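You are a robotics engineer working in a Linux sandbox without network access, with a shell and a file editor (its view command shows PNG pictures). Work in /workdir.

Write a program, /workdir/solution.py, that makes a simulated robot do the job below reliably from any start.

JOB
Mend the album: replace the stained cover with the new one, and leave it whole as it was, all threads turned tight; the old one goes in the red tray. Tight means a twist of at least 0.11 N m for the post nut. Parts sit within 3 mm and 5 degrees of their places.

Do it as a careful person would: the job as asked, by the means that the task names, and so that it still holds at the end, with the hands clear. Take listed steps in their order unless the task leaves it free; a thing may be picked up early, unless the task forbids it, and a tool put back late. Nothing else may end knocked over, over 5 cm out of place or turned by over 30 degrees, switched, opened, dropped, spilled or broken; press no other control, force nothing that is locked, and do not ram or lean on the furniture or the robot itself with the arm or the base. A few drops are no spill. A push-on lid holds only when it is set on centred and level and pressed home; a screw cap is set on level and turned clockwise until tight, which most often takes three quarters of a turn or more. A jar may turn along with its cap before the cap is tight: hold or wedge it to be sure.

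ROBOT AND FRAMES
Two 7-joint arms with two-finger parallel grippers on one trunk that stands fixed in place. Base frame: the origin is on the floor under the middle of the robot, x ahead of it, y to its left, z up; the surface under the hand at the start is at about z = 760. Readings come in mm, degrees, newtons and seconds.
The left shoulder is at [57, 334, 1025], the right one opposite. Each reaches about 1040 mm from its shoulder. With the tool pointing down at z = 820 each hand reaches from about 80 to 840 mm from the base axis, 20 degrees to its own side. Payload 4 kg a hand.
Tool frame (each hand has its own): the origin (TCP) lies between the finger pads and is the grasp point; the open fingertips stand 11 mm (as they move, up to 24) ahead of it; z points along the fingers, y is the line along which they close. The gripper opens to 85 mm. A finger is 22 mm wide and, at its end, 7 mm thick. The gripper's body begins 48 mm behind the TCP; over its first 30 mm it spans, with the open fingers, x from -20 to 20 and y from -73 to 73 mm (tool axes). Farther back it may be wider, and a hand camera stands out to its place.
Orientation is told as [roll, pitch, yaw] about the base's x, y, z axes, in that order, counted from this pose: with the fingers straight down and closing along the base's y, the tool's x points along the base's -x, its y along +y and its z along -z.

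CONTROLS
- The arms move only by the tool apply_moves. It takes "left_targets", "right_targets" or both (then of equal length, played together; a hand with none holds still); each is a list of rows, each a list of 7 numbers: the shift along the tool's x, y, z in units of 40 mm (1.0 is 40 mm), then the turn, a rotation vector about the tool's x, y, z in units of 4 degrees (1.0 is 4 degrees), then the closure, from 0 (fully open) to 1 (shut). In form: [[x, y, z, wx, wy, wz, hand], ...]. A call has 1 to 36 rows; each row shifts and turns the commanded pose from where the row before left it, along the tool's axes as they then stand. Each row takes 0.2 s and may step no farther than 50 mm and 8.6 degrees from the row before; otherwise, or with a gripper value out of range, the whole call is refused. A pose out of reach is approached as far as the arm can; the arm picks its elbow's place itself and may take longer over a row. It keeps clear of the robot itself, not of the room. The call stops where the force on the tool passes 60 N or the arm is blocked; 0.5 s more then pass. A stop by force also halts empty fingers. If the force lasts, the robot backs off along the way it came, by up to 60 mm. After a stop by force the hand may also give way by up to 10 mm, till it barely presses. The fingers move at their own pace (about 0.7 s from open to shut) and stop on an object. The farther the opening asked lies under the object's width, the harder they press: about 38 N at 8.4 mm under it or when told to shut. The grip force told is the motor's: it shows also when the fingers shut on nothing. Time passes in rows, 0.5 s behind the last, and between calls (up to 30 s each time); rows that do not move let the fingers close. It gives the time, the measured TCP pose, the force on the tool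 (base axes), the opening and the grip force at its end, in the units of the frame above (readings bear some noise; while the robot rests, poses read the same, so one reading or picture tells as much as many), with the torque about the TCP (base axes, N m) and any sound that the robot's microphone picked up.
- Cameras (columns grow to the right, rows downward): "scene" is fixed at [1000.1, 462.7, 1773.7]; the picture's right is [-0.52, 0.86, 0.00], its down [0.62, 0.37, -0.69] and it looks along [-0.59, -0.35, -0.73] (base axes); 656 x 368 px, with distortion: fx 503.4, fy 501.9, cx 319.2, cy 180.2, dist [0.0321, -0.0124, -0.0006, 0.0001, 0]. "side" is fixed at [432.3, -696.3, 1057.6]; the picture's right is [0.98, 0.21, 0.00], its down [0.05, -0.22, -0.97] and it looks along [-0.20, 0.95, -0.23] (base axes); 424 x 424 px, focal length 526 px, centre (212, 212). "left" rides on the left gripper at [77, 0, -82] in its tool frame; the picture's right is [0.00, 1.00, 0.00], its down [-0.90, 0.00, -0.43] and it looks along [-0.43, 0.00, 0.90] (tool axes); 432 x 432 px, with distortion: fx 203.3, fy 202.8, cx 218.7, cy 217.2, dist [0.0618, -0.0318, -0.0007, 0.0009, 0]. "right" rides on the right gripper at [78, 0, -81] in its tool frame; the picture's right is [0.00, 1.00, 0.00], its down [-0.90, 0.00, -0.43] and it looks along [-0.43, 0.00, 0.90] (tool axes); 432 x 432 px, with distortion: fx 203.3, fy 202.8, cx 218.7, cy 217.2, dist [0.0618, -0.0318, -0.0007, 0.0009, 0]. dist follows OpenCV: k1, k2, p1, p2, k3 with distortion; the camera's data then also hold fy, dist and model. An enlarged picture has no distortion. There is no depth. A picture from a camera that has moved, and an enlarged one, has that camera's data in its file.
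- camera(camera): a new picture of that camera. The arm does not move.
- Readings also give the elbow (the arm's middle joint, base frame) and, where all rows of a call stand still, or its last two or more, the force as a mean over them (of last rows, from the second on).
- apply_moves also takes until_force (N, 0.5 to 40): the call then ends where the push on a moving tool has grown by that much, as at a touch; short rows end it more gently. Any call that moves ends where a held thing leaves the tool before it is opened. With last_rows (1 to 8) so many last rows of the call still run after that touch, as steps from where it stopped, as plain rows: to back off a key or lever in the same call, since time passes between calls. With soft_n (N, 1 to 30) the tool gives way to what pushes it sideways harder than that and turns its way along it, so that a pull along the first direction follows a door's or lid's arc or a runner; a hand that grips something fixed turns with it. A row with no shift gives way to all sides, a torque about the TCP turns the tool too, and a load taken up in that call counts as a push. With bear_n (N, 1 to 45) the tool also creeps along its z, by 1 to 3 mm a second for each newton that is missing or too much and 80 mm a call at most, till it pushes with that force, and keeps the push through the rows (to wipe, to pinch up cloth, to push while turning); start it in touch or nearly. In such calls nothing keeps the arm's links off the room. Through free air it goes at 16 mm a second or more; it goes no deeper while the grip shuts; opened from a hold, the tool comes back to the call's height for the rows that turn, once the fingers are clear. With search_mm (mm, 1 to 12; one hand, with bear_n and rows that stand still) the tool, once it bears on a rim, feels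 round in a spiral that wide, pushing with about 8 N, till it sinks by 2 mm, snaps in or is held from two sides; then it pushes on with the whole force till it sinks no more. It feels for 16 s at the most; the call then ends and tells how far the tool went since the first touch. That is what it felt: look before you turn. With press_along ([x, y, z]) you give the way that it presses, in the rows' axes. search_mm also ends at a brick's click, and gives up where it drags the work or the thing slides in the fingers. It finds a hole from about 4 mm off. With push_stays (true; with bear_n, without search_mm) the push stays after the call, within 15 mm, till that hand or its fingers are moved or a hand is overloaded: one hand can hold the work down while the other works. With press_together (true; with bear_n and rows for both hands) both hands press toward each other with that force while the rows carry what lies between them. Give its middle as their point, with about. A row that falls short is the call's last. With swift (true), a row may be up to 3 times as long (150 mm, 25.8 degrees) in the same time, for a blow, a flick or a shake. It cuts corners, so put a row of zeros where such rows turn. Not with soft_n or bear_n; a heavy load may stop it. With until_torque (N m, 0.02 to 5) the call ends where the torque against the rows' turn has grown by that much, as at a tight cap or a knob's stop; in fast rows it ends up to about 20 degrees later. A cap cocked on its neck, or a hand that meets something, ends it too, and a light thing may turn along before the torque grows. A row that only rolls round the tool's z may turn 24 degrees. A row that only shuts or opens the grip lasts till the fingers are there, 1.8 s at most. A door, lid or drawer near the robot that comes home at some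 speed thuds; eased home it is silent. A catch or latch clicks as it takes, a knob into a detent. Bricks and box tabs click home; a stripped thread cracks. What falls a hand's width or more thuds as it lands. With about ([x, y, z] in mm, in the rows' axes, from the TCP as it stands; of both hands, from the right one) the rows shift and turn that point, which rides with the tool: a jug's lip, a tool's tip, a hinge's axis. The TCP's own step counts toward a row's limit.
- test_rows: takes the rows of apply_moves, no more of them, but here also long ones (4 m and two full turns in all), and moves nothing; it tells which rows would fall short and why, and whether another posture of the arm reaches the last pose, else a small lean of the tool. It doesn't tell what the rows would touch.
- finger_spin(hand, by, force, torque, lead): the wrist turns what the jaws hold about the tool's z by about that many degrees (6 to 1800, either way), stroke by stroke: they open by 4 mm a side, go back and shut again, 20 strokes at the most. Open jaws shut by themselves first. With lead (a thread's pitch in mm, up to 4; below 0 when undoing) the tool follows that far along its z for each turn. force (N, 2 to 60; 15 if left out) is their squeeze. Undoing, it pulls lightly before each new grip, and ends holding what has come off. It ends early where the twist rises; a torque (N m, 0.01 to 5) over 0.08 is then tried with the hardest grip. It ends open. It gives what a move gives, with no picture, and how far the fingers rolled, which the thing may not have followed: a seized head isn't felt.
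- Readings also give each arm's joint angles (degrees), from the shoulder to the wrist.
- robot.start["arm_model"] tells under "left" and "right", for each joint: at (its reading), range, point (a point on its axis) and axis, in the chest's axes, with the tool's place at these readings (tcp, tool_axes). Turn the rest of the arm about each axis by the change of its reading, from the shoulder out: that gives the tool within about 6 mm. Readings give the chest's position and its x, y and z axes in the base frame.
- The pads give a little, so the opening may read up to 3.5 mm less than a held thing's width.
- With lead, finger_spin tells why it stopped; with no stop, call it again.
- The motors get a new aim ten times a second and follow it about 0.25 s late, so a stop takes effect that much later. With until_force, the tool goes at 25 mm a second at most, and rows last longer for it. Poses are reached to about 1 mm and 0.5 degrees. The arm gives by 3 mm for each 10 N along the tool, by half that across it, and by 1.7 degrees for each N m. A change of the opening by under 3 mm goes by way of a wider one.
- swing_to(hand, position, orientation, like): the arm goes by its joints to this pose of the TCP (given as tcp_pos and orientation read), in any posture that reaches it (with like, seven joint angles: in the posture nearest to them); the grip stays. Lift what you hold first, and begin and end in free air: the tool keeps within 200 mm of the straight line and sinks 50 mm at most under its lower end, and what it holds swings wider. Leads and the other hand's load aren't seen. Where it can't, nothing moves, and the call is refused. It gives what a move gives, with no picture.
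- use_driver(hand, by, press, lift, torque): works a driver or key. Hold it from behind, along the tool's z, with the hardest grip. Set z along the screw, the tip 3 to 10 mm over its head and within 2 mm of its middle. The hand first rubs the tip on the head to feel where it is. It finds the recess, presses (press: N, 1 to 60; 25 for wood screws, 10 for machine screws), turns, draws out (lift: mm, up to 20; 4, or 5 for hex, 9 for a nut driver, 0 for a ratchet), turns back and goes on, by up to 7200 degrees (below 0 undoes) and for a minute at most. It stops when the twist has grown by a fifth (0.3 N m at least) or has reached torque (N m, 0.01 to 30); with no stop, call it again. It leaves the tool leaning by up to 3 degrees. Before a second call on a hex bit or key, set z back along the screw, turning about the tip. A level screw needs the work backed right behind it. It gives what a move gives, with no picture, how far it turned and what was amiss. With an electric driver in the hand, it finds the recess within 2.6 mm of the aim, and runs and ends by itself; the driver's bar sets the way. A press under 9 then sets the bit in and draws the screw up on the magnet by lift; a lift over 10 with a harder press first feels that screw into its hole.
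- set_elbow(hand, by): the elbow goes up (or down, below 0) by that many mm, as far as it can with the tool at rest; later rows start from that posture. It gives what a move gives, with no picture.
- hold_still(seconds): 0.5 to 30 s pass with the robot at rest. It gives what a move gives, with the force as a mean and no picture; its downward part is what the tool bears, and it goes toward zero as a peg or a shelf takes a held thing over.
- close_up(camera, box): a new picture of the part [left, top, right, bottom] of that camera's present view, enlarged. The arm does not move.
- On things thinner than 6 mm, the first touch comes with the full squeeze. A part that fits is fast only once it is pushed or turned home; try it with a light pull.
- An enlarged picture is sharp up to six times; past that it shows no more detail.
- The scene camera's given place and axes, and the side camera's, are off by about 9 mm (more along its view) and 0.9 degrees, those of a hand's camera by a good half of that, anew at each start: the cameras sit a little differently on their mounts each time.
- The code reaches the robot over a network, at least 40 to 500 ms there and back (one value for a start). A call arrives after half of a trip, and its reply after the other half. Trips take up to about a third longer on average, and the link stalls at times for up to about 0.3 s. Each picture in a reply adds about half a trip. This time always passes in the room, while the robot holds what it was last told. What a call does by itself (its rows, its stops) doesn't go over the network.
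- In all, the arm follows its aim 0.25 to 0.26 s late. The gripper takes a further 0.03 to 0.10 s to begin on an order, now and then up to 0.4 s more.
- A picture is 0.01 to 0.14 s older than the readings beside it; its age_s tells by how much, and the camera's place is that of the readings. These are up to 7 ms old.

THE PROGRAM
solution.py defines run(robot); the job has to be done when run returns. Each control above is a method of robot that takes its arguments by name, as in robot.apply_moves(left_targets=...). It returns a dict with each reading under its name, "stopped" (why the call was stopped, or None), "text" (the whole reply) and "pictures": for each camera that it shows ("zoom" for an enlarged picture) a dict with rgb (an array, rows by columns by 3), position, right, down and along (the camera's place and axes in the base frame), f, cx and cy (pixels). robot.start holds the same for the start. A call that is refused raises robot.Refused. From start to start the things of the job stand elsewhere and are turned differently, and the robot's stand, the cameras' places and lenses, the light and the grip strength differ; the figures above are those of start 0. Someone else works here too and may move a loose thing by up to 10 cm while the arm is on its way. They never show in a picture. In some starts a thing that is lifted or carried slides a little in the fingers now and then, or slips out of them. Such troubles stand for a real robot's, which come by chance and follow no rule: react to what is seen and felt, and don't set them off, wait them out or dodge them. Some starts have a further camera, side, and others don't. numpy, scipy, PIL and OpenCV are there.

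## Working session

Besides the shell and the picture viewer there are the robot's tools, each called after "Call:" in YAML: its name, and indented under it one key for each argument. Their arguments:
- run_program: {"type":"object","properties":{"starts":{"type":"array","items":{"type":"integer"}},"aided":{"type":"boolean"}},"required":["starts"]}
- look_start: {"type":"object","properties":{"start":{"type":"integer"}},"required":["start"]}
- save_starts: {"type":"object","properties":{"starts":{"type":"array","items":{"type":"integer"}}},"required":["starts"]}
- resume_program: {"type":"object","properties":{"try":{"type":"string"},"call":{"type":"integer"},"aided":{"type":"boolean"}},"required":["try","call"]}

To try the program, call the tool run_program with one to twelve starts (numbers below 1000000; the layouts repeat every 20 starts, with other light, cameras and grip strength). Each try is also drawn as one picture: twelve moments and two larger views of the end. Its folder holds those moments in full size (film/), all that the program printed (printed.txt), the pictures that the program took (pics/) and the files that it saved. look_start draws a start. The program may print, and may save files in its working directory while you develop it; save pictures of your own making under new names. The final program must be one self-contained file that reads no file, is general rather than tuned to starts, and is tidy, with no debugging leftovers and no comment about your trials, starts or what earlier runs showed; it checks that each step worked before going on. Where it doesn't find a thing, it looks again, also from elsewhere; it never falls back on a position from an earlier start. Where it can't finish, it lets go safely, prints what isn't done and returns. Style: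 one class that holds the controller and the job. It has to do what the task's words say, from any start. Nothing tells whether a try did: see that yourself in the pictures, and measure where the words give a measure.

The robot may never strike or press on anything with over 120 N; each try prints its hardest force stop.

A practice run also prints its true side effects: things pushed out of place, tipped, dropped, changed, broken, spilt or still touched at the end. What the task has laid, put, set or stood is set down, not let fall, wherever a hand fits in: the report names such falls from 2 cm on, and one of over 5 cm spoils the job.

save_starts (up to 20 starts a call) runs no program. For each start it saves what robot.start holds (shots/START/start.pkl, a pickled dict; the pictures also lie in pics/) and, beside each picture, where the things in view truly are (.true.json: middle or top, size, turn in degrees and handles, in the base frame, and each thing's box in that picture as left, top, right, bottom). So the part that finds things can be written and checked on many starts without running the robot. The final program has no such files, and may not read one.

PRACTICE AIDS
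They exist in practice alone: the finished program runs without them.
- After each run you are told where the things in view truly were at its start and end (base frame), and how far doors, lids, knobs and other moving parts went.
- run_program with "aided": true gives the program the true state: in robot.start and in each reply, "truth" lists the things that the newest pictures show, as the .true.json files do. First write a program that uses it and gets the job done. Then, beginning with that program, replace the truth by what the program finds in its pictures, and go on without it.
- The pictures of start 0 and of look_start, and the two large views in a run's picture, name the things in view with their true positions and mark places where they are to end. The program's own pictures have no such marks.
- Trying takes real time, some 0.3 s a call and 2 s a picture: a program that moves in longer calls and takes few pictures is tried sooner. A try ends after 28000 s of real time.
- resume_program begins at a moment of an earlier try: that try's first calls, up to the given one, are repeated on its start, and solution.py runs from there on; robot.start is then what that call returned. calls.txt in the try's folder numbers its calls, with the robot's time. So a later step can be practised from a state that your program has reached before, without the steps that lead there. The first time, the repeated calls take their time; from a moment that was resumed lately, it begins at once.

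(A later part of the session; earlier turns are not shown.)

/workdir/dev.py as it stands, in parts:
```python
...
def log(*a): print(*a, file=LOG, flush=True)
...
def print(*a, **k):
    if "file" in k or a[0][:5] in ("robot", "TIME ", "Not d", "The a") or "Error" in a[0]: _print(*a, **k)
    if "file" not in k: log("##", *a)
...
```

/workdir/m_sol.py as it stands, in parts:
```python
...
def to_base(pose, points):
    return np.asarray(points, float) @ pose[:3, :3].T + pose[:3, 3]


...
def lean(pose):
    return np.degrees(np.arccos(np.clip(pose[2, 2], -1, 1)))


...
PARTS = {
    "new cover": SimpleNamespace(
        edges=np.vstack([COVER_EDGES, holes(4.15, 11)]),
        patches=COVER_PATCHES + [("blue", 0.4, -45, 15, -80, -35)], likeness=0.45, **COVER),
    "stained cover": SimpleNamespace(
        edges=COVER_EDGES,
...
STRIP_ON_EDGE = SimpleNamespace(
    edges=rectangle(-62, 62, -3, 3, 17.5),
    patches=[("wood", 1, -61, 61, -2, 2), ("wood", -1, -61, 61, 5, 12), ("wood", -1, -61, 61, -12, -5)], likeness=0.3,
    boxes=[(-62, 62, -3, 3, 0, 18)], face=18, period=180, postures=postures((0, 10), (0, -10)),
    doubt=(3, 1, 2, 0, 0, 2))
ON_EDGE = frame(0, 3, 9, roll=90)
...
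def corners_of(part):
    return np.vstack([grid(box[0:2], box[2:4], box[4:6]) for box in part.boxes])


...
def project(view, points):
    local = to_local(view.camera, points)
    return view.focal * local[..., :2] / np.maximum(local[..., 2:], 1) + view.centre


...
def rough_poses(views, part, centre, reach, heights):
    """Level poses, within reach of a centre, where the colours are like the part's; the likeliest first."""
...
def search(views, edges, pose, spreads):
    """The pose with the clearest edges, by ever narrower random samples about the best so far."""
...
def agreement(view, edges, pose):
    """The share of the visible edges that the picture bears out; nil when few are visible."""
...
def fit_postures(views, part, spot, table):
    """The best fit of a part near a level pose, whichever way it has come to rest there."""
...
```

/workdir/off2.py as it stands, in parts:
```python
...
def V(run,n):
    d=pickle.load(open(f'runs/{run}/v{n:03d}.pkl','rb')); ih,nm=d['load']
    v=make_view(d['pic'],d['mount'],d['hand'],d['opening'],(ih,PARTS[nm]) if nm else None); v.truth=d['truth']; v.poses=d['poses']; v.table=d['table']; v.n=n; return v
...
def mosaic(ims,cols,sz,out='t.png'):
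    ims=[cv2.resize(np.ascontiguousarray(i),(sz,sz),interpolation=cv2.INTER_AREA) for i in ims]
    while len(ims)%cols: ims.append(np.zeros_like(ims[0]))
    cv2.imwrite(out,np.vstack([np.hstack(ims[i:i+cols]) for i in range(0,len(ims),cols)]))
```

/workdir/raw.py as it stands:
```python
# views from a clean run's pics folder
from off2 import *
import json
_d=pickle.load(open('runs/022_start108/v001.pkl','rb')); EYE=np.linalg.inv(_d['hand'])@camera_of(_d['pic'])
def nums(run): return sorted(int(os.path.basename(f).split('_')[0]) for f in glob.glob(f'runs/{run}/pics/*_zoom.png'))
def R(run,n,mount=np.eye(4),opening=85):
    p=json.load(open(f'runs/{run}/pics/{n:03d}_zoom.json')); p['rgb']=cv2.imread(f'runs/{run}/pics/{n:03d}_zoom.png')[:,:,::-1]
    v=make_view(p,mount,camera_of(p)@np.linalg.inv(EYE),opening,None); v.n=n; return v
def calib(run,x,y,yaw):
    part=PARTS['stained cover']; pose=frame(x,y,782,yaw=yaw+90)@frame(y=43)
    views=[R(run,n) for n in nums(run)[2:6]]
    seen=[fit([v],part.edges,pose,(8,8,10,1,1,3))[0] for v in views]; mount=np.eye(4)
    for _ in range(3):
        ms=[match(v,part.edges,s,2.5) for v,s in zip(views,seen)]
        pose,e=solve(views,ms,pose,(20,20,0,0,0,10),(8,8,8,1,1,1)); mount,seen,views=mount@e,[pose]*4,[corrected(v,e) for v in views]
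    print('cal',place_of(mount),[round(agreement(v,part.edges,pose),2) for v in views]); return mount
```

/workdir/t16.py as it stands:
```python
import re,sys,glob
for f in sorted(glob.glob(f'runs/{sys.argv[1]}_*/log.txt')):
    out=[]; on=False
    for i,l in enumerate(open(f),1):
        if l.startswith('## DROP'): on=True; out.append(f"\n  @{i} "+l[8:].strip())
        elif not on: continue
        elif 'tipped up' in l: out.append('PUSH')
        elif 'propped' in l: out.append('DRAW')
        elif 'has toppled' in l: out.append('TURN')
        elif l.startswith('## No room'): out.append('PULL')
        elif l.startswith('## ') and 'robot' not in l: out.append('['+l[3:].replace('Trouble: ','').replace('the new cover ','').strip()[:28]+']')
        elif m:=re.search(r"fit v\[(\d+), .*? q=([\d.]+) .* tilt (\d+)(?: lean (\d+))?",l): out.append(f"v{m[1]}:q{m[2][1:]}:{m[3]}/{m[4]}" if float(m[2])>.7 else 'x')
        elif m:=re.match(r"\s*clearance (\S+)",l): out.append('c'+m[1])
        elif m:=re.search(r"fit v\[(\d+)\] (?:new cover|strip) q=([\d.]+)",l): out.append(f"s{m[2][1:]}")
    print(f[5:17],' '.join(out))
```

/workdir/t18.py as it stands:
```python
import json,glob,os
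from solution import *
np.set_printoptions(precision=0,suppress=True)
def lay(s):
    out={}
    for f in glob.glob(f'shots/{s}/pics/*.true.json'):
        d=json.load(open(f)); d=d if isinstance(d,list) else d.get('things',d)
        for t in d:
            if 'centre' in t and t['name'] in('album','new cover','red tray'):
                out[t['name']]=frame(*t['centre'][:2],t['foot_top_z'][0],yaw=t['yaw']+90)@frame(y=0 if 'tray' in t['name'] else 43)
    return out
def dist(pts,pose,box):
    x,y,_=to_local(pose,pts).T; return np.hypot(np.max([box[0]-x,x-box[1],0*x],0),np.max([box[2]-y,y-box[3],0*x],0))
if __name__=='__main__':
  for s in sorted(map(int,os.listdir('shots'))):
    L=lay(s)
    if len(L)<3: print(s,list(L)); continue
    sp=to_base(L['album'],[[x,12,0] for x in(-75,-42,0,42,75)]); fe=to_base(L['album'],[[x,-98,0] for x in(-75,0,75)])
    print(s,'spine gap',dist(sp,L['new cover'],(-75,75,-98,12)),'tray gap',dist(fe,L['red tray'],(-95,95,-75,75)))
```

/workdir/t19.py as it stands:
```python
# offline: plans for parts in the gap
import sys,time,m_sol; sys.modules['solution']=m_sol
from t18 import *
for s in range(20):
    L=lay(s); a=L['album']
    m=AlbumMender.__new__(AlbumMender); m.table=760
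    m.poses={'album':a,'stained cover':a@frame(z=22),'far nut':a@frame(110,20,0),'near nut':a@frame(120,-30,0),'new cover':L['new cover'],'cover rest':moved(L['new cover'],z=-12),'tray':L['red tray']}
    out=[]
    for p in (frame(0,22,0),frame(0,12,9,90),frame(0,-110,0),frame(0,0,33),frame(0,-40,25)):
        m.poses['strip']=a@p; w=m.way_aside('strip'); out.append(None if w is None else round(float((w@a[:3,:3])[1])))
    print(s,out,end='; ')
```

Call:
run_program:
  starts: [202,204,206,208,219,224,226,214,304,306]
  aided: true

```text
start 202: the program ran to its end; ended at 1453 s after 750 calls; force stops 0; side effects: none; picture: runs/035_start202/film.png
truly, at the start (base frame, mm): album middle [388.0, 83.0, 784.0], turned -55.0 degrees; new cover middle [431.0, 265.0, 777.0], turned -68.0 degrees; spine strip middle [363.0, 118.0, 796.0], turned -55.0 degrees; post nut middle [329.0, 94.0, 805.0], turned -55.0 degrees; post nut middle [398.0, 142.0, 805.0], turned -55.0 degrees; stained cover middle [388.0, 83.0, 787.0], turned -55.0 degrees; red tray top [377.0, -120.0, 764.0], turned -90.0 degrees; red tray middle [377.0, -120.0, 771.0], turned -90.0 degrees; cover board middle [615.0, 220.0, 761.0], turned -87.0 degrees; blank board middle [615.0, -30.0, 761.0], turned 2.0 degrees; bone folder middle [725.0, 288.0, 763.0], turned -82.0 degrees; blank board middle [620.0, 70.0, 761.0], turned -3.0 degrees
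truly, at the end (base frame, mm): album middle [394.0, 78.0, 784.0], turned -44.0 degrees; new cover middle [394.0, 78.0, 787.0], turned -44.0 degrees; spine strip middle [364.0, 108.0, 796.0], turned -44.0 degrees; post nut middle [334.0, 77.0, 805.0], turned 67.0 degrees; post nut middle [393.0, 138.0, 805.0], turned 65.0 degrees; stained cover middle [376.0, -130.0, 769.0], turned -90.0 degrees; red tray top [377.0, -120.0, 764.0], turned -90.0 degrees; blank board middle [620.0, 70.0, 761.0], turned -3.0 degrees; red tray middle [377.0, -120.0, 771.0], turned -90.0 degrees; blank board middle [615.0, -30.0, 761.0], turned 2.0 degrees; cover rest middle [431.0, 265.0, 766.0], turned 22.0 degrees; cover board middle [615.0, 220.0, 761.0], turned -87.0 degrees; red thread tail middle [608.0, -571.0, 763.0]; pencil middle [745.0, 0.0, 764.0], turned 82.0 degrees; red thread middle [618.0, -551.0, 763.0]
The album is mended.
robot time 1452.9 real 1962 views 175 calls 569

start 204: the program ran to its end; ended at 1466 s after 759 calls; force stops 0; side effects: none; picture: runs/035_start204/film.png
truly, at the start (base frame, mm): album middle [374.0, 111.0, 784.0], turned -84.0 degrees; new cover middle [333.0, 252.0, 777.0], turned -92.0 degrees; spine strip middle [370.0, 154.0, 796.0], turned -84.0 degrees; post nut middle [328.0, 150.0, 805.0], turned -84.0 degrees; post nut middle [411.0, 158.0, 805.0], turned -84.0 degrees; stained cover middle [374.0, 111.0, 787.0], turned -84.0 degrees; red tray top [377.0, -120.0, 764.0], turned -90.0 degrees; red tray middle [377.0, -120.0, 771.0], turned -90.0 degrees; blank board middle [615.0, -30.0, 761.0], turned 2.0 degrees; cover board middle [615.0, 220.0, 761.0], turned -87.0 degrees; blank board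 middle [620.0, 70.0, 761.0], turned -3.0 degrees; bone folder middle [725.0, 288.0, 763.0], turned -82.0 degrees
truly, at the end (base frame, mm): album middle [377.0, 105.0, 784.0], turned -76.0 degrees; new cover middle [378.0, 104.0, 787.0], turned -76.0 degrees; spine strip middle [368.0, 146.0, 796.0], turned -76.0 degrees; post nut middle [327.0, 137.0, 805.0], turned 29.0 degrees; post nut middle [408.0, 156.0, 805.0], turned 25.0 degrees; stained cover middle [376.0, -129.0, 769.0], turned -90.0 degrees; red tray top [377.0, -120.0, 764.0], turned -90.0 degrees; blank board middle [620.0, 70.0, 761.0], turned -3.0 degrees; red tray middle [377.0, -120.0, 771.0], turned -90.0 degrees; blank board middle [615.0, -30.0, 761.0], turned 2.0 degrees; cover rest middle [332.0, 253.0, 766.0], turned -2.0 degrees; curved needle middle [548.0, -549.0, 763.0], turned 84.0 degrees; cover board middle [615.0, 220.0, 761.0], turned -87.0 degrees; red thread tail middle [608.0, -571.0, 763.0]; eraser middle [730.0, 160.0, 766.0], turned -70.0 degrees; pencil middle [745.0, 0.0, 764.0], turned 82.0 degrees
truly, parts that move: lamp switch turns from -12 (shut) to 12 (open) degrees: 12 at the start, 12 to 12 on the way, 12 at the end; lamp post turns from 0 (shut) to 60 (open) degrees: 0 at the start, 0 to 0 on the way, 0 at the end
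The album is mended.
robot time 1466.2 real 2042 views 167 calls 590

start 206: the program ran to its end; ended at 2101 s after 931 calls; force stops 0; side effects: none; picture: runs/035_start206/film.png
truly, at the start (base frame, mm): album middle [385.0, 77.0, 784.0], turned -87.0 degrees; new cover middle [341.0, 215.0, 777.0], turned -94.0 degrees; spine strip middle [383.0, 120.0, 796.0], turned -87.0 degrees; post nut middle [341.0, 118.0, 805.0], turned -87.0 degrees; post nut middle [425.0, 122.0, 805.0], turned -87.0 degrees; stained cover middle [385.0, 77.0, 787.0], turned -87.0 degrees; red tray top [377.0, -120.0, 764.0], turned -90.0 degrees; red tray middle [377.0, -120.0, 771.0], turned -90.0 degrees; blank board middle [615.0, -30.0, 761.0], turned 2.0 degrees; blank board middle [620.0, 70.0, 761.0], turned -3.0 degrees; cover board middle [615.0, 220.0, 761.0], turned -87.0 degrees; pencil middle [745.0, 0.0, 764.0], turned 82.0 degrees; red thread end middle [754.0, -212.0, 763.0]; bone folder middle [725.0, 288.0, 763.0], turned -82.0 degrees
truly, at the end (base frame, mm): album middle [399.0, 35.0, 784.0], turned -79.0 degrees; new cover middle [399.0, 34.0, 787.0], turned -79.0 degrees; spine strip middle [395.0, 128.0, 763.0], turned 101.0 degrees; post nut middle [452.0, 196.0, 766.0], turned 144.0 degrees; post nut middle [502.0, 143.0, 766.0], turned 159.0 degrees; stained cover middle [378.0, -126.0, 769.0], turned -90.0 degrees; red tray top [377.0, -120.0, 764.0], turned -90.0 degrees; cover rest middle [341.0, 216.0, 766.0], turned -4.0 degrees; cover board middle [615.0, 220.0, 761.0], turned -87.0 degrees; blank board middle [620.0, 70.0, 761.0], turned -3.0 degrees; red tray middle [377.0, -120.0, 771.0], turned -90.0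 degrees; blank board middle [615.0, -30.0, 761.0], turned 2.0 degrees; curved needle middle [548.0, -549.0, 763.0], turned 84.0 degrees; eraser middle [730.0, 160.0, 766.0], turned -70.0 degrees; bone folder middle [725.0, 288.0, 763.0], turned -82.0 degrees; red thread tail middle [608.0, -571.0, 763.0]
truly, parts that move: lamp switch turns from -12 (shut) to 12 (open) degrees: 12 at the start, 12 to 12 on the way, 12 at the end; lamp post turns from 0 (shut) to 60 (open) degrees: 0 at the start, 0 to 0 on the way, 0 at the end
TIME LIMIT
robot time 2100.4 real 2238 views 296 calls 632

start 208: the program ran to its end; ended at 1524 s after 739 calls; force stops 0; side effects: none; picture: runs/035_start208/film.png
truly, at the start (base frame, mm): album middle [419.0, 64.0, 784.0], turned -92.0 degrees; new cover middle [375.0, 227.0, 777.0], turned -118.0 degrees; spine strip middle [420.0, 107.0, 796.0], turned -92.0 degrees; post nut middle [378.0, 109.0, 805.0], turned -92.0 degrees; post nut middle [462.0, 105.0, 805.0], turned -92.0 degrees; stained cover middle [419.0, 64.0, 787.0], turned -92.0 degrees; red tray top [377.0, -170.0, 764.0], turned -90.0 degrees; cover rest middle [375.0, 227.0, 766.0], turned -28.0 degrees; cover board middle [615.0, 170.0, 761.0], turned -87.0 degrees; red tray middle [377.0, -170.0, 771.0], turned -90.0 degrees; bone folder middle [725.0, 238.0, 763.0], turned -82.0 degrees; blank board middle [615.0, -80.0, 761.0], turned 2.0 degrees; blank board middle [620.0, 20.0, 761.0], turned -3.0 degrees; eraser middle [730.0, 110.0, 766.0], turned -70.0 degrees; pencil middle [745.0, -50.0, 764.0], turned 82.0 degrees; lamp post middle [944.0, 342.0, 1115.0], turned to 0.0 degrees (shut 0.0, open 60.0)
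truly, at the end (base frame, mm): album middle [421.0, 56.0, 784.0], turned -89.0 degrees; new cover middle [422.0, 56.0, 787.0], turned -88.0 degrees; spine strip middle [420.0, 98.0, 796.0], turned 92.0 degrees; post nut middle [378.0, 98.0, 805.0], turned 29.0 degrees; post nut middle [462.0, 100.0, 805.0], turned 100.0 degrees; stained cover middle [377.0, -174.0, 769.0], turned -90.0 degrees; red tray top [377.0, -170.0, 764.0], turned -90.0 degrees; blank board middle [620.0, 20.0, 761.0], turned -3.0 degrees; cover rest middle [375.0, 227.0, 766.0], turned -28.0 degrees; cover board middle [615.0, 170.0, 761.0], turned -87.0 degrees; blank board middle [615.0, -80.0, 761.0], turned 2.0 degrees; red tray middle [377.0, -170.0, 771.0], turned -90.0 degrees; eraser middle [730.0, 110.0, 766.0], turned -70.0 degrees; red thread tail middle [608.0, -621.0, 763.0]; red thread middle [618.0, -601.0, 763.0]; pencil middle [745.0, -50.0, 764.0], turned 82.0 degrees
truly, parts that move: lamp post turns from 0 (shut) to 60 (open) degrees: 0 at the start, 0 to 0 on the way, 0 at the end; lamp switch turns from -12 (shut) to 12 (open) degrees: 12 at the start, 12 to 12 on the way, 12 at the end
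The album is mended.
robot time 1524.2 real 1990 views 173 calls 564

start 219: the program ran to its end; ended at 1272 s after 585 calls; force stops 0; side effects: none; picture: runs/035_start219/film.png
truly, at the start (base frame, mm): album middle [477.0, 44.0, 784.0], turned -86.0 degrees; new cover middle [500.0, 211.0, 777.0], turned -118.0 degrees; spine strip middle [475.0, 87.0, 796.0], turned -86.0 degrees; post nut middle [433.0, 85.0, 805.0], turned -86.0 degrees; post nut middle [517.0, 90.0, 805.0], turned -86.0 degrees; stained cover middle [477.0, 44.0, 787.0], turned -86.0 degrees; red tray top [477.0, -120.0, 764.0], turned -90.0 degrees; red tray middle [477.0, -120.0, 771.0], turned -90.0 degrees; cover board middle [715.0, 220.0, 761.0], turned -87.0 degrees; blank board middle [715.0, -30.0, 761.0], turned 2.0 degrees; bone folder middle [825.0, 288.0, 763.0], turned -82.0 degrees; blank board middle [720.0, 70.0, 761.0], turned -3.0 degrees
truly, at the end (base frame, mm): album middle [473.0, 37.0, 784.0], turned -79.0 degrees; new cover middle [500.0, 211.0, 777.0], turned -118.0 degrees; spine strip middle [463.0, 96.0, 769.0], turned -80.0 degrees; post nut middle [428.0, 144.0, 766.0], turned -126.0 degrees; post nut middle [598.0, 120.0, 766.0], turned 143.0 degrees; stained cover middle [473.0, 37.0, 787.0], turned -79.0 degrees; red tray top [477.0, -120.0, 764.0], turned -90.0 degrees; red tray middle [477.0, -120.0, 771.0], turned -90.0 degrees; blank board middle [720.0, 70.0, 761.0], turned -3.0 degrees; blank board middle [715.0, -30.0, 761.0], turned 2.0 degrees; cover board middle [715.0, 220.0, 761.0], turned -87.0 degrees; curved needle middle [648.0, -549.0, 763.0], turned 84.0 degrees
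truly, parts that move: lamp switch turns from -12 (shut) to 12 (open) degrees: 12 at the start, 12 to 12 on the way, 12 at the end; lamp post turns from 0 (shut) to 60 (open) degrees: 0 at the start, 0 to 0 on the way, 0 at the end
Not done: take off the strip; discard the stained cover; put on the new cover; put on the strip; screw on the near nut; screw on the far nut; check the stained cover; check the album.
robot time 1272.3 real 1492 views 170 calls 413

start 224: the program ran to its end; ended at 2106 s after 1103 calls; force stops 0; side effects: none; picture: runs/035_start224/film.png
truly, at the start (base frame, mm): album middle [374.0, 111.0, 784.0], turned -84.0 degrees; new cover middle [333.0, 252.0, 777.0], turned -92.0 degrees; spine strip middle [370.0, 154.0, 796.0], turned -84.0 degrees; post nut middle [328.0, 150.0, 805.0], turned -84.0 degrees; post nut middle [411.0, 158.0, 805.0], turned -84.0 degrees; stained cover middle [374.0, 111.0, 787.0], turned -84.0 degrees; red tray top [377.0, -120.0, 764.0], turned -90.0 degrees; red tray middle [377.0, -120.0, 771.0], turned -90.0 degrees; cover rest middle [333.0, 252.0, 766.0], turned -2.0 degrees; blank board middle [615.0, -30.0, 761.0], turned 2.0 degrees; blank board middle [620.0, 70.0, 761.0], turned -3.0 degrees; cover board middle [615.0, 220.0, 761.0], turned -87.0 degrees; bone folder middle [725.0, 288.0, 763.0], turned -82.0 degrees
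truly, at the end (base frame, mm): album middle [380.0, 122.0, 784.0], turned -79.0 degrees; new cover middle [333.0, 252.0, 777.0], turned -92.0 degrees; spine strip middle [385.0, 186.0, 770.0], turned 102.0 degrees; post nut middle [440.0, 236.0, 766.0], turned 143.0 degrees; post nut middle [489.0, 179.0, 766.0], turned 159.0 degrees; stained cover middle [380.0, 123.0, 787.0], turned -79.0 degrees; red tray top [377.0, -120.0, 764.0], turned -90.0 degrees; eraser middle [730.0, 160.0, 766.0], turned -70.0 degrees; blank board middle [620.0, 70.0, 761.0], turned -3.0 degrees; ruler middle [795.0, 100.0, 761.0], turned -88.0 degrees; pencil middle [745.0, 0.0, 764.0], turned 82.0 degrees; cover board middle [615.0, 220.0, 761.0], turned -87.0 degrees; blank board middle [615.0, -30.0, 761.0], turned 2.0 degrees; bone folder middle [725.0, 288.0, 763.0], turned -82.0 degrees; thread roll middle [940.0, 125.0, 803.0], turned -90.0 degrees; spool tray middle [935.0, 30.0, 771.0], turned -90.0 degrees
truly, parts that move: lamp switch turns from -12 (shut) to 12 (open) degrees: 12 at the start, 12 to 12 on the way, 12 at the end; lamp post turns from 0 (shut) to 60 (open) degrees: 0 at the start, 0 to 0 on the way, 0 at the end
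TIME LIMIT
robot time 2106.0 real 2181 views 235 calls 835

start 226: the program ran to its end; ended at 1706 s after 760 calls; force stops 0; side effects: none; picture: runs/035_start226/film.png
truly, at the start (base frame, mm): album middle [385.0, 77.0, 784.0], turned -87.0 degrees; new cover middle [341.0, 215.0, 777.0], turned -94.0 degrees; spine strip middle [383.0, 120.0, 796.0], turned -87.0 degrees; post nut middle [341.0, 118.0, 805.0], turned -87.0 degrees; post nut middle [425.0, 122.0, 805.0], turned -87.0 degrees; stained cover middle [385.0, 77.0, 787.0], turned -87.0 degrees; red tray top [377.0, -120.0, 764.0], turned -90.0 degrees; red tray middle [377.0, -120.0, 771.0], turned -90.0 degrees; cover board middle [615.0, 220.0, 761.0], turned -87.0 degrees; blank board middle [615.0, -30.0, 761.0], turned 2.0 degrees; blank board middle [620.0, 70.0, 761.0], turned -3.0 degrees; bone folder middle [725.0, 288.0, 763.0], turned -82.0 degrees; eraser middle [730.0, 160.0, 766.0], turned -70.0 degrees
truly, at the end (base frame, mm): album middle [388.0, 69.0, 784.0], turned -82.0 degrees; new cover middle [388.0, 69.0, 787.0], turned -82.0 degrees; spine strip middle [381.0, 111.0, 796.0], turned -82.0 degrees; post nut middle [340.0, 106.0, 805.0], turned 27.0 degrees; post nut middle [423.0, 118.0, 805.0], turned 11.0 degrees; stained cover middle [378.0, -125.0, 769.0], turned -90.0 degrees; red tray top [377.0, -120.0, 764.0], turned -90.0 degrees; blank board middle [620.0, 70.0, 761.0], turned -3.0 degrees; red tray middle [377.0, -120.0, 771.0], turned -90.0 degrees; blank board middle [615.0, -30.0, 761.0], turned 2.0 degrees; cover rest middle [341.0, 215.0, 766.0], turned -4.0 degrees; cover board middle [615.0, 220.0, 761.0], turned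 -87.0 degrees; red thread tail middle [608.0, -571.0, 763.0]; eraser middle [730.0, 160.0, 766.0], turned -70.0 degrees; red thread middle [618.0, -551.0, 763.0]; pencil middle [745.0, 0.0, 764.0], turned 82.0 degrees
The album is mended.
robot time 1705.8 real 2173 views 171 calls 587

start 214: the program ran to its end; ended at 1496 s after 769 calls; force stops 0; side effects: none; picture: runs/035_start214/film.png
truly, at the start (base frame, mm): album middle [487.0, 55.0, 784.0], turned -89.0 degrees; new cover middle [537.0, 232.0, 777.0], turned -55.0 degrees; spine strip middle [487.0, 98.0, 796.0], turned -89.0 degrees; post nut middle [445.0, 97.0, 805.0], turned -89.0 degrees; post nut middle [529.0, 98.0, 805.0], turned -89.0 degrees; stained cover middle [487.0, 55.0, 787.0], turned -89.0 degrees; red tray top [477.0, -170.0, 764.0], turned -90.0 degrees; red tray middle [477.0, -170.0, 771.0], turned -90.0 degrees; cover board middle [715.0, 170.0, 761.0], turned -87.0 degrees; bone folder middle [825.0, 238.0, 763.0], turned -82.0 degrees; blank board middle [715.0, -80.0, 761.0], turned 2.0 degrees; blank board middle [720.0, 20.0, 761.0], turned -3.0 degrees; eraser middle [830.0, 110.0, 766.0], turned -70.0 degrees
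truly, at the end (base frame, mm): album middle [491.0, 48.0, 784.0], turned -86.0 degrees; new cover middle [491.0, 48.0, 787.0], turned -86.0 degrees; spine strip middle [488.0, 90.0, 796.0], turned 94.0 degrees; post nut middle [446.0, 88.0, 805.0], turned 28.0 degrees; post nut middle [530.0, 94.0, 805.0], turned 27.0 degrees; stained cover middle [478.0, -176.0, 769.0], turned -90.0 degrees; red tray top [477.0, -170.0, 764.0], turned -90.0 degrees; cover rest middle [537.0, 232.0, 766.0], turned 35.0 degrees; red tray middle [477.0, -170.0, 771.0], turned -90.0 degrees; blank board middle [720.0, 20.0, 761.0], turned -3.0 degrees; cover board middle [715.0, 170.0, 761.0], turned -87.0 degrees; blank board middle [715.0, -80.0, 761.0], turned 2.0 degrees
The album is mended.
robot time 1495.8 real 1986 views 177 calls 590

start 304: the program ran to its end; ended at 1348 s after 679 calls; force stops 0; side effects: none; picture: runs/035_start304/film.png
truly, at the start (base frame, mm): album middle [374.0, 111.0, 784.0], turned -84.0 degrees; new cover middle [333.0, 252.0, 777.0], turned -92.0 degrees; spine strip middle [370.0, 154.0, 796.0], turned -84.0 degrees; post nut middle [328.0, 150.0, 805.0], turned -84.0 degrees; post nut middle [411.0, 158.0, 805.0], turned -84.0 degrees; stained cover middle [374.0, 111.0, 787.0], turned -84.0 degrees; red tray top [377.0, -120.0, 764.0], turned -90.0 degrees; red tray middle [377.0, -120.0, 771.0], turned -90.0 degrees; blank board middle [615.0, -30.0, 761.0], turned 2.0 degrees; blank board middle [620.0, 70.0, 761.0], turned -3.0 degrees; cover board middle [615.0, 220.0, 761.0], turned -87.0 degrees; bone folder middle [725.0, 289.0, 763.0], turned -82.0 degrees; pencil middle [745.0, 0.0, 764.0],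 turned 82.0 degrees
truly, at the end (base frame, mm): album middle [377.0, 104.0, 784.0], turned -74.0 degrees; new cover middle [377.0, 103.0, 787.0], turned -75.0 degrees; spine strip middle [365.0, 145.0, 796.0], turned 105.0 degrees; post nut middle [325.0, 134.0, 805.0], turned 29.0 degrees; post nut middle [406.0, 156.0, 805.0], turned 27.0 degrees; stained cover middle [376.0, -131.0, 769.0], turned -90.0 degrees; red tray top [377.0, -120.0, 764.0], turned -90.0 degrees; blank board middle [620.0, 70.0, 761.0], turned -3.0 degrees; red tray middle [377.0, -120.0, 771.0], turned -90.0 degrees; blank board middle [615.0, -30.0, 761.0], turned 2.0 degrees; cover rest middle [333.0, 252.0, 766.0], turned -2.0 degrees; cover board middle [615.0, 220.0, 761.0], turned -87.0 degrees; red thread tail middle [608.0, -571.0, 763.0]; eraser middle [730.0, 160.0, 766.0], turned -70.0 degrees; pencil middle [745.0, 0.0, 764.0], turned 82.0 degrees; red thread middle [618.0, -551.0, 763.0]
The album is mended.
robot time 1348.2 real 1813 views 159 calls 518

start 306: the program ran to its end; ended at 1345 s after 635 calls; force stops 0; side effects: none; picture: runs/035_start306/film.png
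truly, at the start (base frame, mm): album middle [385.0, 77.0, 784.0], turned -87.0 degrees; new cover middle [341.0, 215.0, 777.0], turned -94.0 degrees; spine strip middle [383.0, 120.0, 796.0], turned -87.0 degrees; post nut middle [341.0, 118.0, 805.0], turned -87.0 degrees; post nut middle [425.0, 122.0, 805.0], turned -87.0 degrees; stained cover middle [385.0, 77.0, 787.0], turned -87.0 degrees; red tray top [377.0, -120.0, 764.0], turned -90.0 degrees; red tray middle [377.0, -120.0, 771.0], turned -90.0 degrees; blank board middle [615.0, -30.0, 761.0], turned 2.0 degrees; cover board middle [615.0, 220.0, 761.0], turned -87.0 degrees; blank board middle [620.0, 70.0, 761.0], turned -3.0 degrees; bone folder middle [725.0, 288.0, 763.0], turned -82.0 degrees; pencil middle [745.0, 0.0, 764.0], turned 82.0 degrees; eraser middle [730.0, 160.0, 766.0], turned -70.0 degrees
truly, at the end (base frame, mm): album middle [387.0, 68.0, 784.0], turned -82.0 degrees; new cover middle [387.0, 69.0, 787.0], turned -82.0 degrees; spine strip middle [382.0, 111.0, 796.0], turned -82.0 degrees; post nut middle [340.0, 105.0, 805.0], turned 28.0 degrees; post nut middle [423.0, 117.0, 805.0], turned 26.0 degrees; stained cover middle [375.0, -129.0, 769.0], turned -90.0 degrees; red tray top [377.0, -120.0, 764.0], turned -90.0 degrees; blank board middle [620.0, 70.0, 761.0], turned -3.0 degrees; red tray middle [377.0, -120.0, 771.0], turned -90.0 degrees; blank board middle [615.0, -30.0, 761.0], turned 2.0 degrees; cover rest middle [341.0, 216.0, 766.0], turned -4.0 degrees; cover board middle [615.0, 220.0, 761.0], turned -87.0 degrees; red thread tail middle [608.0, -571.0, 763.0]; eraser middle [730.0, 160.0, 766.0], turned -70.0 degrees; pencil middle [745.0, 0.0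, 764.0], turned 82.0 degrees; red thread middle [618.0, -551.0, 763.0]
The album is mended.
robot time 1344.8 real 1801 views 145 calls 488
```

```bash
cd /workdir && cp final_032.py solution.py; sed -i "s/m.table=760/m.table=760; m.top='stained cover'/" t19.py; sed -i "s/        elif 'propped' in l: out.append('DRAW')/        elif 'propped' in l: out.append('DRAW')\n        elif 'hemmed' in l: out.append('ASIDE')/" t16.py; python t16.py 035 | sed -E 's/ c4\.0//g; s/\/None//g; s/:q/:/g; s/ s\.[0-9]+//g; s/:\.00:/:1:/g; s/( x){4,}/ xxxx/g; s/ v[0-9]+:(1|\.9[0-9]):(0|180)\b//g' | cut -c1-700
```

```text
035_start202 
  @113 d=20 x x v49:.89:90/51 [the hand does not reach its ] x x x v55:1:90/90 c-130.8 ASIDE x x v62:.90:90/50 [the hand does not reach its ] x x x v68:1:90/90 c-131.2 PUSH [the strip is no longer under] 
  @252 d=16 v94:.73:132/29 xxxx c-23.8 ASIDE c2.2 [it found no way there; nothi] [While setting down: it found] 
  @367 d=16 c2.3 [The album is mended.]
035_start204 
  @113 d=24 v49:.94:10/13 c-11.6 ASIDE c-0.8 [something lies where the str] [While setting down: somethin] [the strip is no longer under] 
  @208 d=17 c-20.5 ASIDE [something lies where the str] [While setting down: somethin] 
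  @319 d=17 [The album is mended.]
035_start206 
  @113 d=21 v49:.72:131/30 xxxx c-32.4 ASIDE v56:.82:132/29 c-6.4 PUSH x x x v60:1:90/90 c-132.8 PUSH 
  @196 d=17 x x x v80:1:116/68 v80:.71:116/68 xxxx v107:.81:116/73 xxxx [the strip is no longer under] xxxx v155:.80:116/71 xxxx [the strip is nowhere to be s] xxxx v206:.80:116/71 [the strip is no longer under] xxxx v240:.81:116/71 xxxx v258:.73:116/59 c-28.2 PUSH c-15.8 ASIDE c2.3 
  @477 d=15 c-19.8 PULL [TIME LIMIT]
035_start208 
  @113 d=22 x x x v49:1:90/82 c-105.6 ASIDE x x x v56:1:90/90 c-131.4 PUSH [something lies where the str] [While setting down: somethin] 
  @215 d=16 c-13.4 ASIDE [something lies where the str] [While setting down: somethin] 
  @326 d=19 [The far nut is not where it ] [The album is mended.]
035_start214 
  @113 d=22 x v49:.76:124 v49:1:124/69 v49:.72:124/69 c-10.0 ASIDE v56:.78:124 x x v56:.99:124/71 v56:.73:124/71 [the strip is no longer under] v63:.77:124/36 x x v63:.99:124/70 x c-9.7 PUSH x x x v67:1:90/90 c-131.1 PUSH 
  @218 d=26 c-16.6 ASIDE [something lies where the str] [While setting down: somethin] 
  @329 d=20 c-13.5 PULL c-0.5 [the strip is no longer under] [The album is mended.]
035_start219 
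  @113 d=25 c-18.3 PULL c-10.5 PULL c0.4 
  @173 d=15 xxxx v75:.90:90/57 [the strip is no longer under] v82:.91:90/57 [the strip is no longer under] xxxx v94:.95:90/55 [the strip is no longer under] v101:.92:90/55 [the strip is no longer under] x x x v113:.93:90/55 [the strip is no longer under] v120:.92:90/57 [the strip is no longer under] x x v127:.89:90/51 [the strip is no longer under] x v134:.90:90/54 [the strip is no longer under] xxxx v159:.96:90/50 [the strip is no longer under] v166:.90:90/50 [the strip is no longer under] [Not done: take off the strip]
035_start224 
  @113 d=25 x x x v49:1:104/70 v49:.75:104/71 xxxx v85:.85:104/34 [the hand does not reach its ] v91:.87:104/29 c0.2 [the hand does not reach its ] v97:.93:104/30 c0.9 [the hand does not reach its ] v103:.87:104/30 [the hand does not reach its ] v109:.96:104/40 c-0.8 [the hand does not reach its ] v115:.96:104/35 c-11.2 PUSH [the hand does not reach its ] v121:.96:104/34 c-15.9 PUSH [the hand does not reach its ] v127:.96:104/33 c-5.1 PUSH [the hand does not reach its ] v133:.96:104/33 c-4.2 PUSH [the hand does not reach its ] v139:.71:104/9 v139:.74:104/42 x v139:.88:104/61 v139:.94:104/90 c-126.5 PUSH [the hand does not reach its ] x x x v145:.89:104/62 v145:.99:104/90 c-129.1 PUSH [the ha
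035_start226 
  @113 d=16 c-11.4 ASIDE c-11.4 PULL c3.3 
  @181 d=24 v76:.98:174 c-16.2 ASIDE c-2.6 PULL [the strip slipped out of the] [the strip slipped out of the] 
  @314 d=25 c-18.3 PULL c2.2 [The album is mended.]
035_start304 
  @113 d=19 c-13.4 ASIDE 
  @167 d=20 v72:.72:90 x x v72:1:90/78 v72:.74:90/77 c-90.2 ASIDE x x x v79:1:90/90 c-130.8 PUSH [something is in the hand's w] x x x v85:1:90/90 c-131.6 PUSH 
  @288 d=16 c-8.1 PULL c2.8 [The album is mended.]
035_start306 
  @113 d=23 c-17.2 ASIDE 
  @167 d=25 c-21.2 ASIDE c-0.1 
  @249 d=20 [The album is mended.]
```

```bash
cd /workdir && ./lg 035_start202 113 128 | cut -c1-140; echo; ./lg 035_start219 173 200 | grep -E "fit" | cut -c1-130; echo; ./lg 035_start224 113 400 | grep -E -A8 "fit v\[85," | cut -c1-140 | head -14; echo; grep -n -B7 -A8 "Trouble: it found no way" runs/035_start202/log.txt | sed -E 's/ +/ /g' | cut -c1-170 | head -20
```

```text
## DROP d=20
take_off [strip] t=409.0
 free_spots [strip] t=409.0
 spot [492. -12. 759.8 105. ]
 fit v[48] stained cover q=0.96 [352.7 106.3 781.8 44.4] err [-0.3 -0.5 0.3] yaw 0.4
 examine [strip] t=416.6
 fit v[49, 50, 51, 52] strip q=0.43 [367.3 75.7 781.4 -11.3 1.7 43.9] err [10. -66.8 15.3] yaw -174.1 tilt 90 lean 11
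 fit v[49, 50, 51, 52] strip q=0.65 [352.8 146.8 767.3 35.8 -2.6 38.9] err [-3.2 2.4 0.8] yaw -179.1 tilt 90 lean 36
 fit v[49, 50, 51, 52] strip q=0.89 [251.2 171.1 791.2 -50.9 -0.7 89.7] err [-108.1 28.1 24.1] yaw -128.3 tilt 90 lean 51
 examine -> True
 pick [strip] t=429.9
 best_grasp [strip] t=429.9
 clearance 4.0 [231.6 171. 807.1 -50.9 -0.7 89.7]
 play t=442.9 21 {} [218.4 170.6 860.4 -7.6 0. 89.5] F[-0.3, 0.8, -0.3] T0.01 op 25.9 REACH
 swing [left] t=444.7
 joints [-9.3, 23.9, -52.5, 79.6, 18.9, 85.7, 137.7] [221.2, 363.8, 1411.3] None

 fit v[69] stained cover q=1.00 [465.5 78.6 781.7 10.6] err [0.4 -0.7 0.2] yaw -0.4
 fit v[70, 71, 72, 73] strip q=0.42 [461. 46.3 775.8 -0.8 -7.2 9.7] err [-2.4 -49.7 9.8] yaw -0.3 tilt 90 lean 7
 fit v[70, 71, 72, 73] strip q=0.60 [463.7 93.9 762.2 18.4 0.1 9.8] err [0.8 -3. -3.9] yaw -0.2 tilt 90 lean 18
 fit v[70, 71, 72, 73] strip q=0.31 [422.9 22.5 782.9 -7.3 18.7 43.8] err [-39.7 -72.5 16.8] yaw 33.8 tilt 90 lean 20
 fit v[70, 71, 72, 73] strip q=0.00 [463.8 93.3 770.4 49.8 -0.2 9.9] err [1.2 -5. 3.3] yaw -0.1 tilt 90 lean 50
 fit v[70, 71, 72, 73] strip q=0.00 [433.8 88.3 768.6 52. -0.9 10. ] err [-28.8 -10. 1.4] yaw 0.0 tilt 90 lean 52
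 fit v[75, 76, 77, 78] strip q=0.63 [208. -1.4 781. 19.5 0.8 -90.3] err [-256. -97.5 14.8] yaw -100.3 tilt 90 lean 20
 fit v[75, 76, 77, 78] strip q=0.63 [206.3 -207.3 780.1 -43. 0.5 90.1] err [-258.8 -303.3 13.3] yaw 80.1 tilt 90 lean 43
 fit v[75, 76, 77, 78] strip q=0.90 [281. -24.1 810.7 -57. 1.9 -89.1] err [-179.5 -120.1 43.4] yaw -99.1 tilt 90 lean 57
 fit v[79] strip q=0.33 [277.1 -17.8 818.5 57. -0. 89.7] err [-183.4 -113.8 51.1] yaw 79.7 tilt 90 lean 57

 fit v[85, 86, 87, 88] strip q=0.54 [789. 23. 757.3 -5.9 -0.2 -88.1] err [404.3 -163. -9.7] yaw 79.9 tilt 104 lean 6
 fit v[85, 86, 87, 88] strip q=0.58 [785.4 193.2 761.7 -28.2 -0.1 92. ] err [399. 7.2 -5.6] yaw -100.0 tilt 104 lean 28
 fit v[85, 86, 87, 88] strip q=0.85 [877.8 97.1 775.4 -34.4 -0.3 -90.3] err [494.5 -88.9 7.9] yaw 77.7 tilt 104 lean 34
 examine -> True
 pick [strip] t=701.7
 best_grasp [strip] t=701.7
 clearance 4.0 [892. 97.1 796.2 34.4 0.3 89.7]
 play t=712.0 18 {} [758.8 188.3 900.2 -0.1 -0.4 16. ] F[0.3, 0.4, -0.8] T0.02 op 26.1 REACH
 play t=713.1 4 {} [757.2 188. 917.7 -0.5 -0.7 16.1] F[0.6, 0.6, -0.2] T-0.01 op 26.1 REACH
 swing [left] t=713.1
 joints [-9.6, 23.9, -52.9, 79.7, 19.1, 85.6, 137.6] [225.1, 365.5, 1413.1] None

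282- play t=819.2 13 {'until_force': 4} [364.2 161.1 803.7 0. -0. 28.7] F[0.7, 0.2, 0.6] T-0.02 op 26.3 
283- fit v[105] strip q=0.99 [363.5 160.6 760.3 0. -0. 28.8] moved [-0.5 -0.2 0.7 0. -0. 0. ] err [-0.5 -0.4 0.3] yaw 179.8 tilt 180
284- settle 0.8 n=2 [-0.13, 0.57, 0.29, 0.1, 0.0, 0.2]
285- play t=823.5 6 {'until_force': 2.5} [363.2 159.9 784.9 0. -0. 28.6] F[-0.3, 0.4, -0.1] T0.0 op 26.3 
286- set_down [] t=827.0
287- play t=829.2 10 {} [352.2 334.4 843.5 0.8 -0. 16.7] F[-0.4, -0.4, -0.2] T-0.02 op 18.0 REACH
288- swing ['left'] t=831.0
289:## Trouble: it found no way there; nothing moved.
290-let_go [] t=831.0
291- set_down [] t=831.0
292- play t=833.0 9 {} [351.2 347.1 897.8 0.7 -0.4 16. ] F[-0.8, -0.2, -1.0] T0.01 op 18.0 REACH
293- swing ['left'] t=834.4
294-## While setting down: it found no way there; nothing moved.
295- free_spots ['strip'] t=834.4
296- spot [344. 128. 759.8 0. -0. 60. ]
297- set_down [] t=837.9
```

```bash
cd /workdir && python - <<'E'
from off2 import *
ims=[]
for run,ns,c in (('035_start219',(70,71,72,73),(463,96,769)),('034_start206',(52,53,54,55),(391,140,769))):
    for n in ns:
        v=V(run,n); u=project(v,np.array(c,float)).astype(int); im=np.pad((v.rgb*255).astype('u1'),((150,150),(150,150),(0,0)))
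        ims.append(im[u[1]+10:u[1]+290,u[0]+10:u[0]+290,::-1])
print(v.rgb.shape); mosaic(ims,4,330)
E
```

```text
(432, 432, 3)
```

View /workdir/t.png

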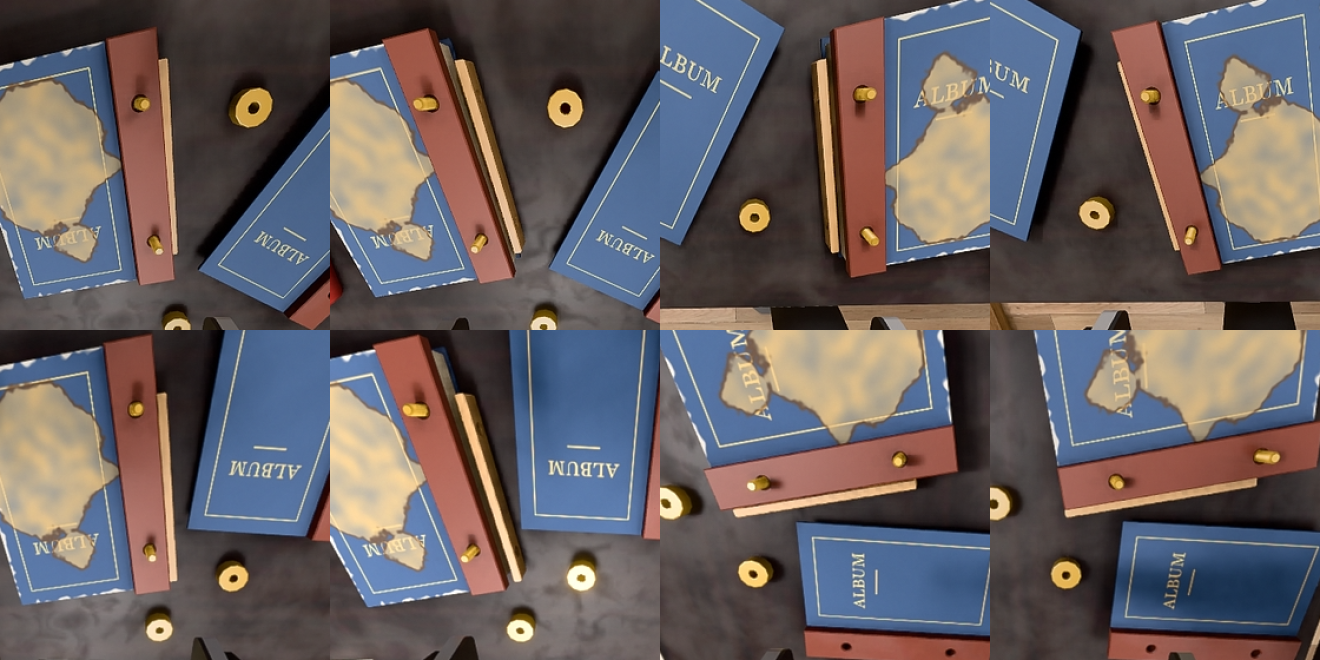

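```bash
cd /workdir && nproc && cat > t21.py <<'E'
import os; os.environ['OMP_NUM_THREADS']=os.environ['OPENBLAS_NUM_THREADS']='1'
from raw import *
import re,multiprocessing as mp
cv2.setNumThreads(1)
def sets():
    out=[]
    for f in sorted(glob.glob('runs/03[145]_*/log.txt')):
        seen={}
        for l in open(f):
            if m:=re.search(r"fit v\[(\d+), \d+, \d+, \d+\] strip .*tilt (\d+)",l): seen[int(m[1])]=int(m[2])
        cnt={}
        for n,t in seen.items():
            cnt[t]=cnt.get(t,0)+1
            if cnt[t]<=(2 if t in(0,180) else 3 if t<15 or t>165 else 14): out.append((f.split('/')[1],n,t))
    return out
def work(a):
    run,n,tilt=a; W=[V(run,k) for k in range(n,n+4)]; v=W[0]; P=v.poses; part=PARTS['strip']
    c=to_base(v.hand,[EYE[0,3]+0.2*(v.hand[2,3]+EYE[2,3]-770),60,0]); H=v.table+np.arange(0,48,6)
    T=np.array([t for w in W for t in w.truth if t['name']=='spine strip' and 'centre' in t][0]['centre'])
    cands=[(part,s) for s in rough_poses(W,part,c,110,H)[:3]]+[(STRIP_ON_EDGE,s) for s in rough_poses(W,STRIP_ON_EDGE,c,110,H)[:2]]
    res=[]
    for use in (0,1):
        for w in W: w.screens=[(p,b) for k,p in P.items() if k!='strip' for b in PARTS[k].boxes] if use else []
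        r=[]
        for mdl,s in cands:
            p,q=fit_postures(W,mdl,s,v.table); ends=mdl.edges[abs(mdl.edges[:,0])>61]
            e=np.mean(sorted(agreement(w,ends,p) for w in W)[-2:]); full=p if mdl is part else p@ON_EDGE
            r.append(dict(edge=mdl is not part,q=q,ends=e,err=np.linalg.norm(to_base(full,[0,0,3])-T),lean=lean(full),low=to_base(full,corners_of(part))[:,2].min()-v.table,pose=full))
        res.append(r)
    return a,np.linalg.norm(c[:2]-T[:2]),res
if __name__=='__main__':
    S=sets(); print(len(S),flush=True); t=time.time()
    with mp.Pool() as pool: R_=pool.map(work,S,1)
    pickle.dump(R_,open('b21.pkl','wb')); print(time.time()-t)
E
timeout 570 python t21.py
```

```text
2
219
```

```bash
cd /workdir && sed -i 's/else 14): out.append/else 8): out.append/; s/(2 if t in(0,180) else 3 if/(1 if t in(0,180) else 2 if/' t21.py && python t21.py
```

```text
155
Still running in the background as job /tmp/bash_jobs.1000/d1e3d237704b (pid 4464).
```

```bash
top -bn1 | head -12 | tail -6; cat /tmp/bash_jobs.1000/d1e3d237704b/std*
```

```text
  PID USER      PR  NI    VIRT    RES    SHR S  %CPU  %MEM     TIME+ COMMAND
 4469 agent     20   0  468308 124432  24240 R  96.2   3.0  20:35.76 python3.13
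 4470 agent     20   0  464664 120792  24240 R  96.2   3.0  20:35.23 python3.13
    1 root      10 -10   65268  13252  10208 S   0.0   0.3   1:36.14 process_a+
    2 root      20   0       0      0      0 S   0.0   0.0   0:00.00 kthreadd
    3 root      20   0       0      0      0 S   0.0   0.0   0:00.00 pool_work+
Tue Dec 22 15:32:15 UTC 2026
155
```

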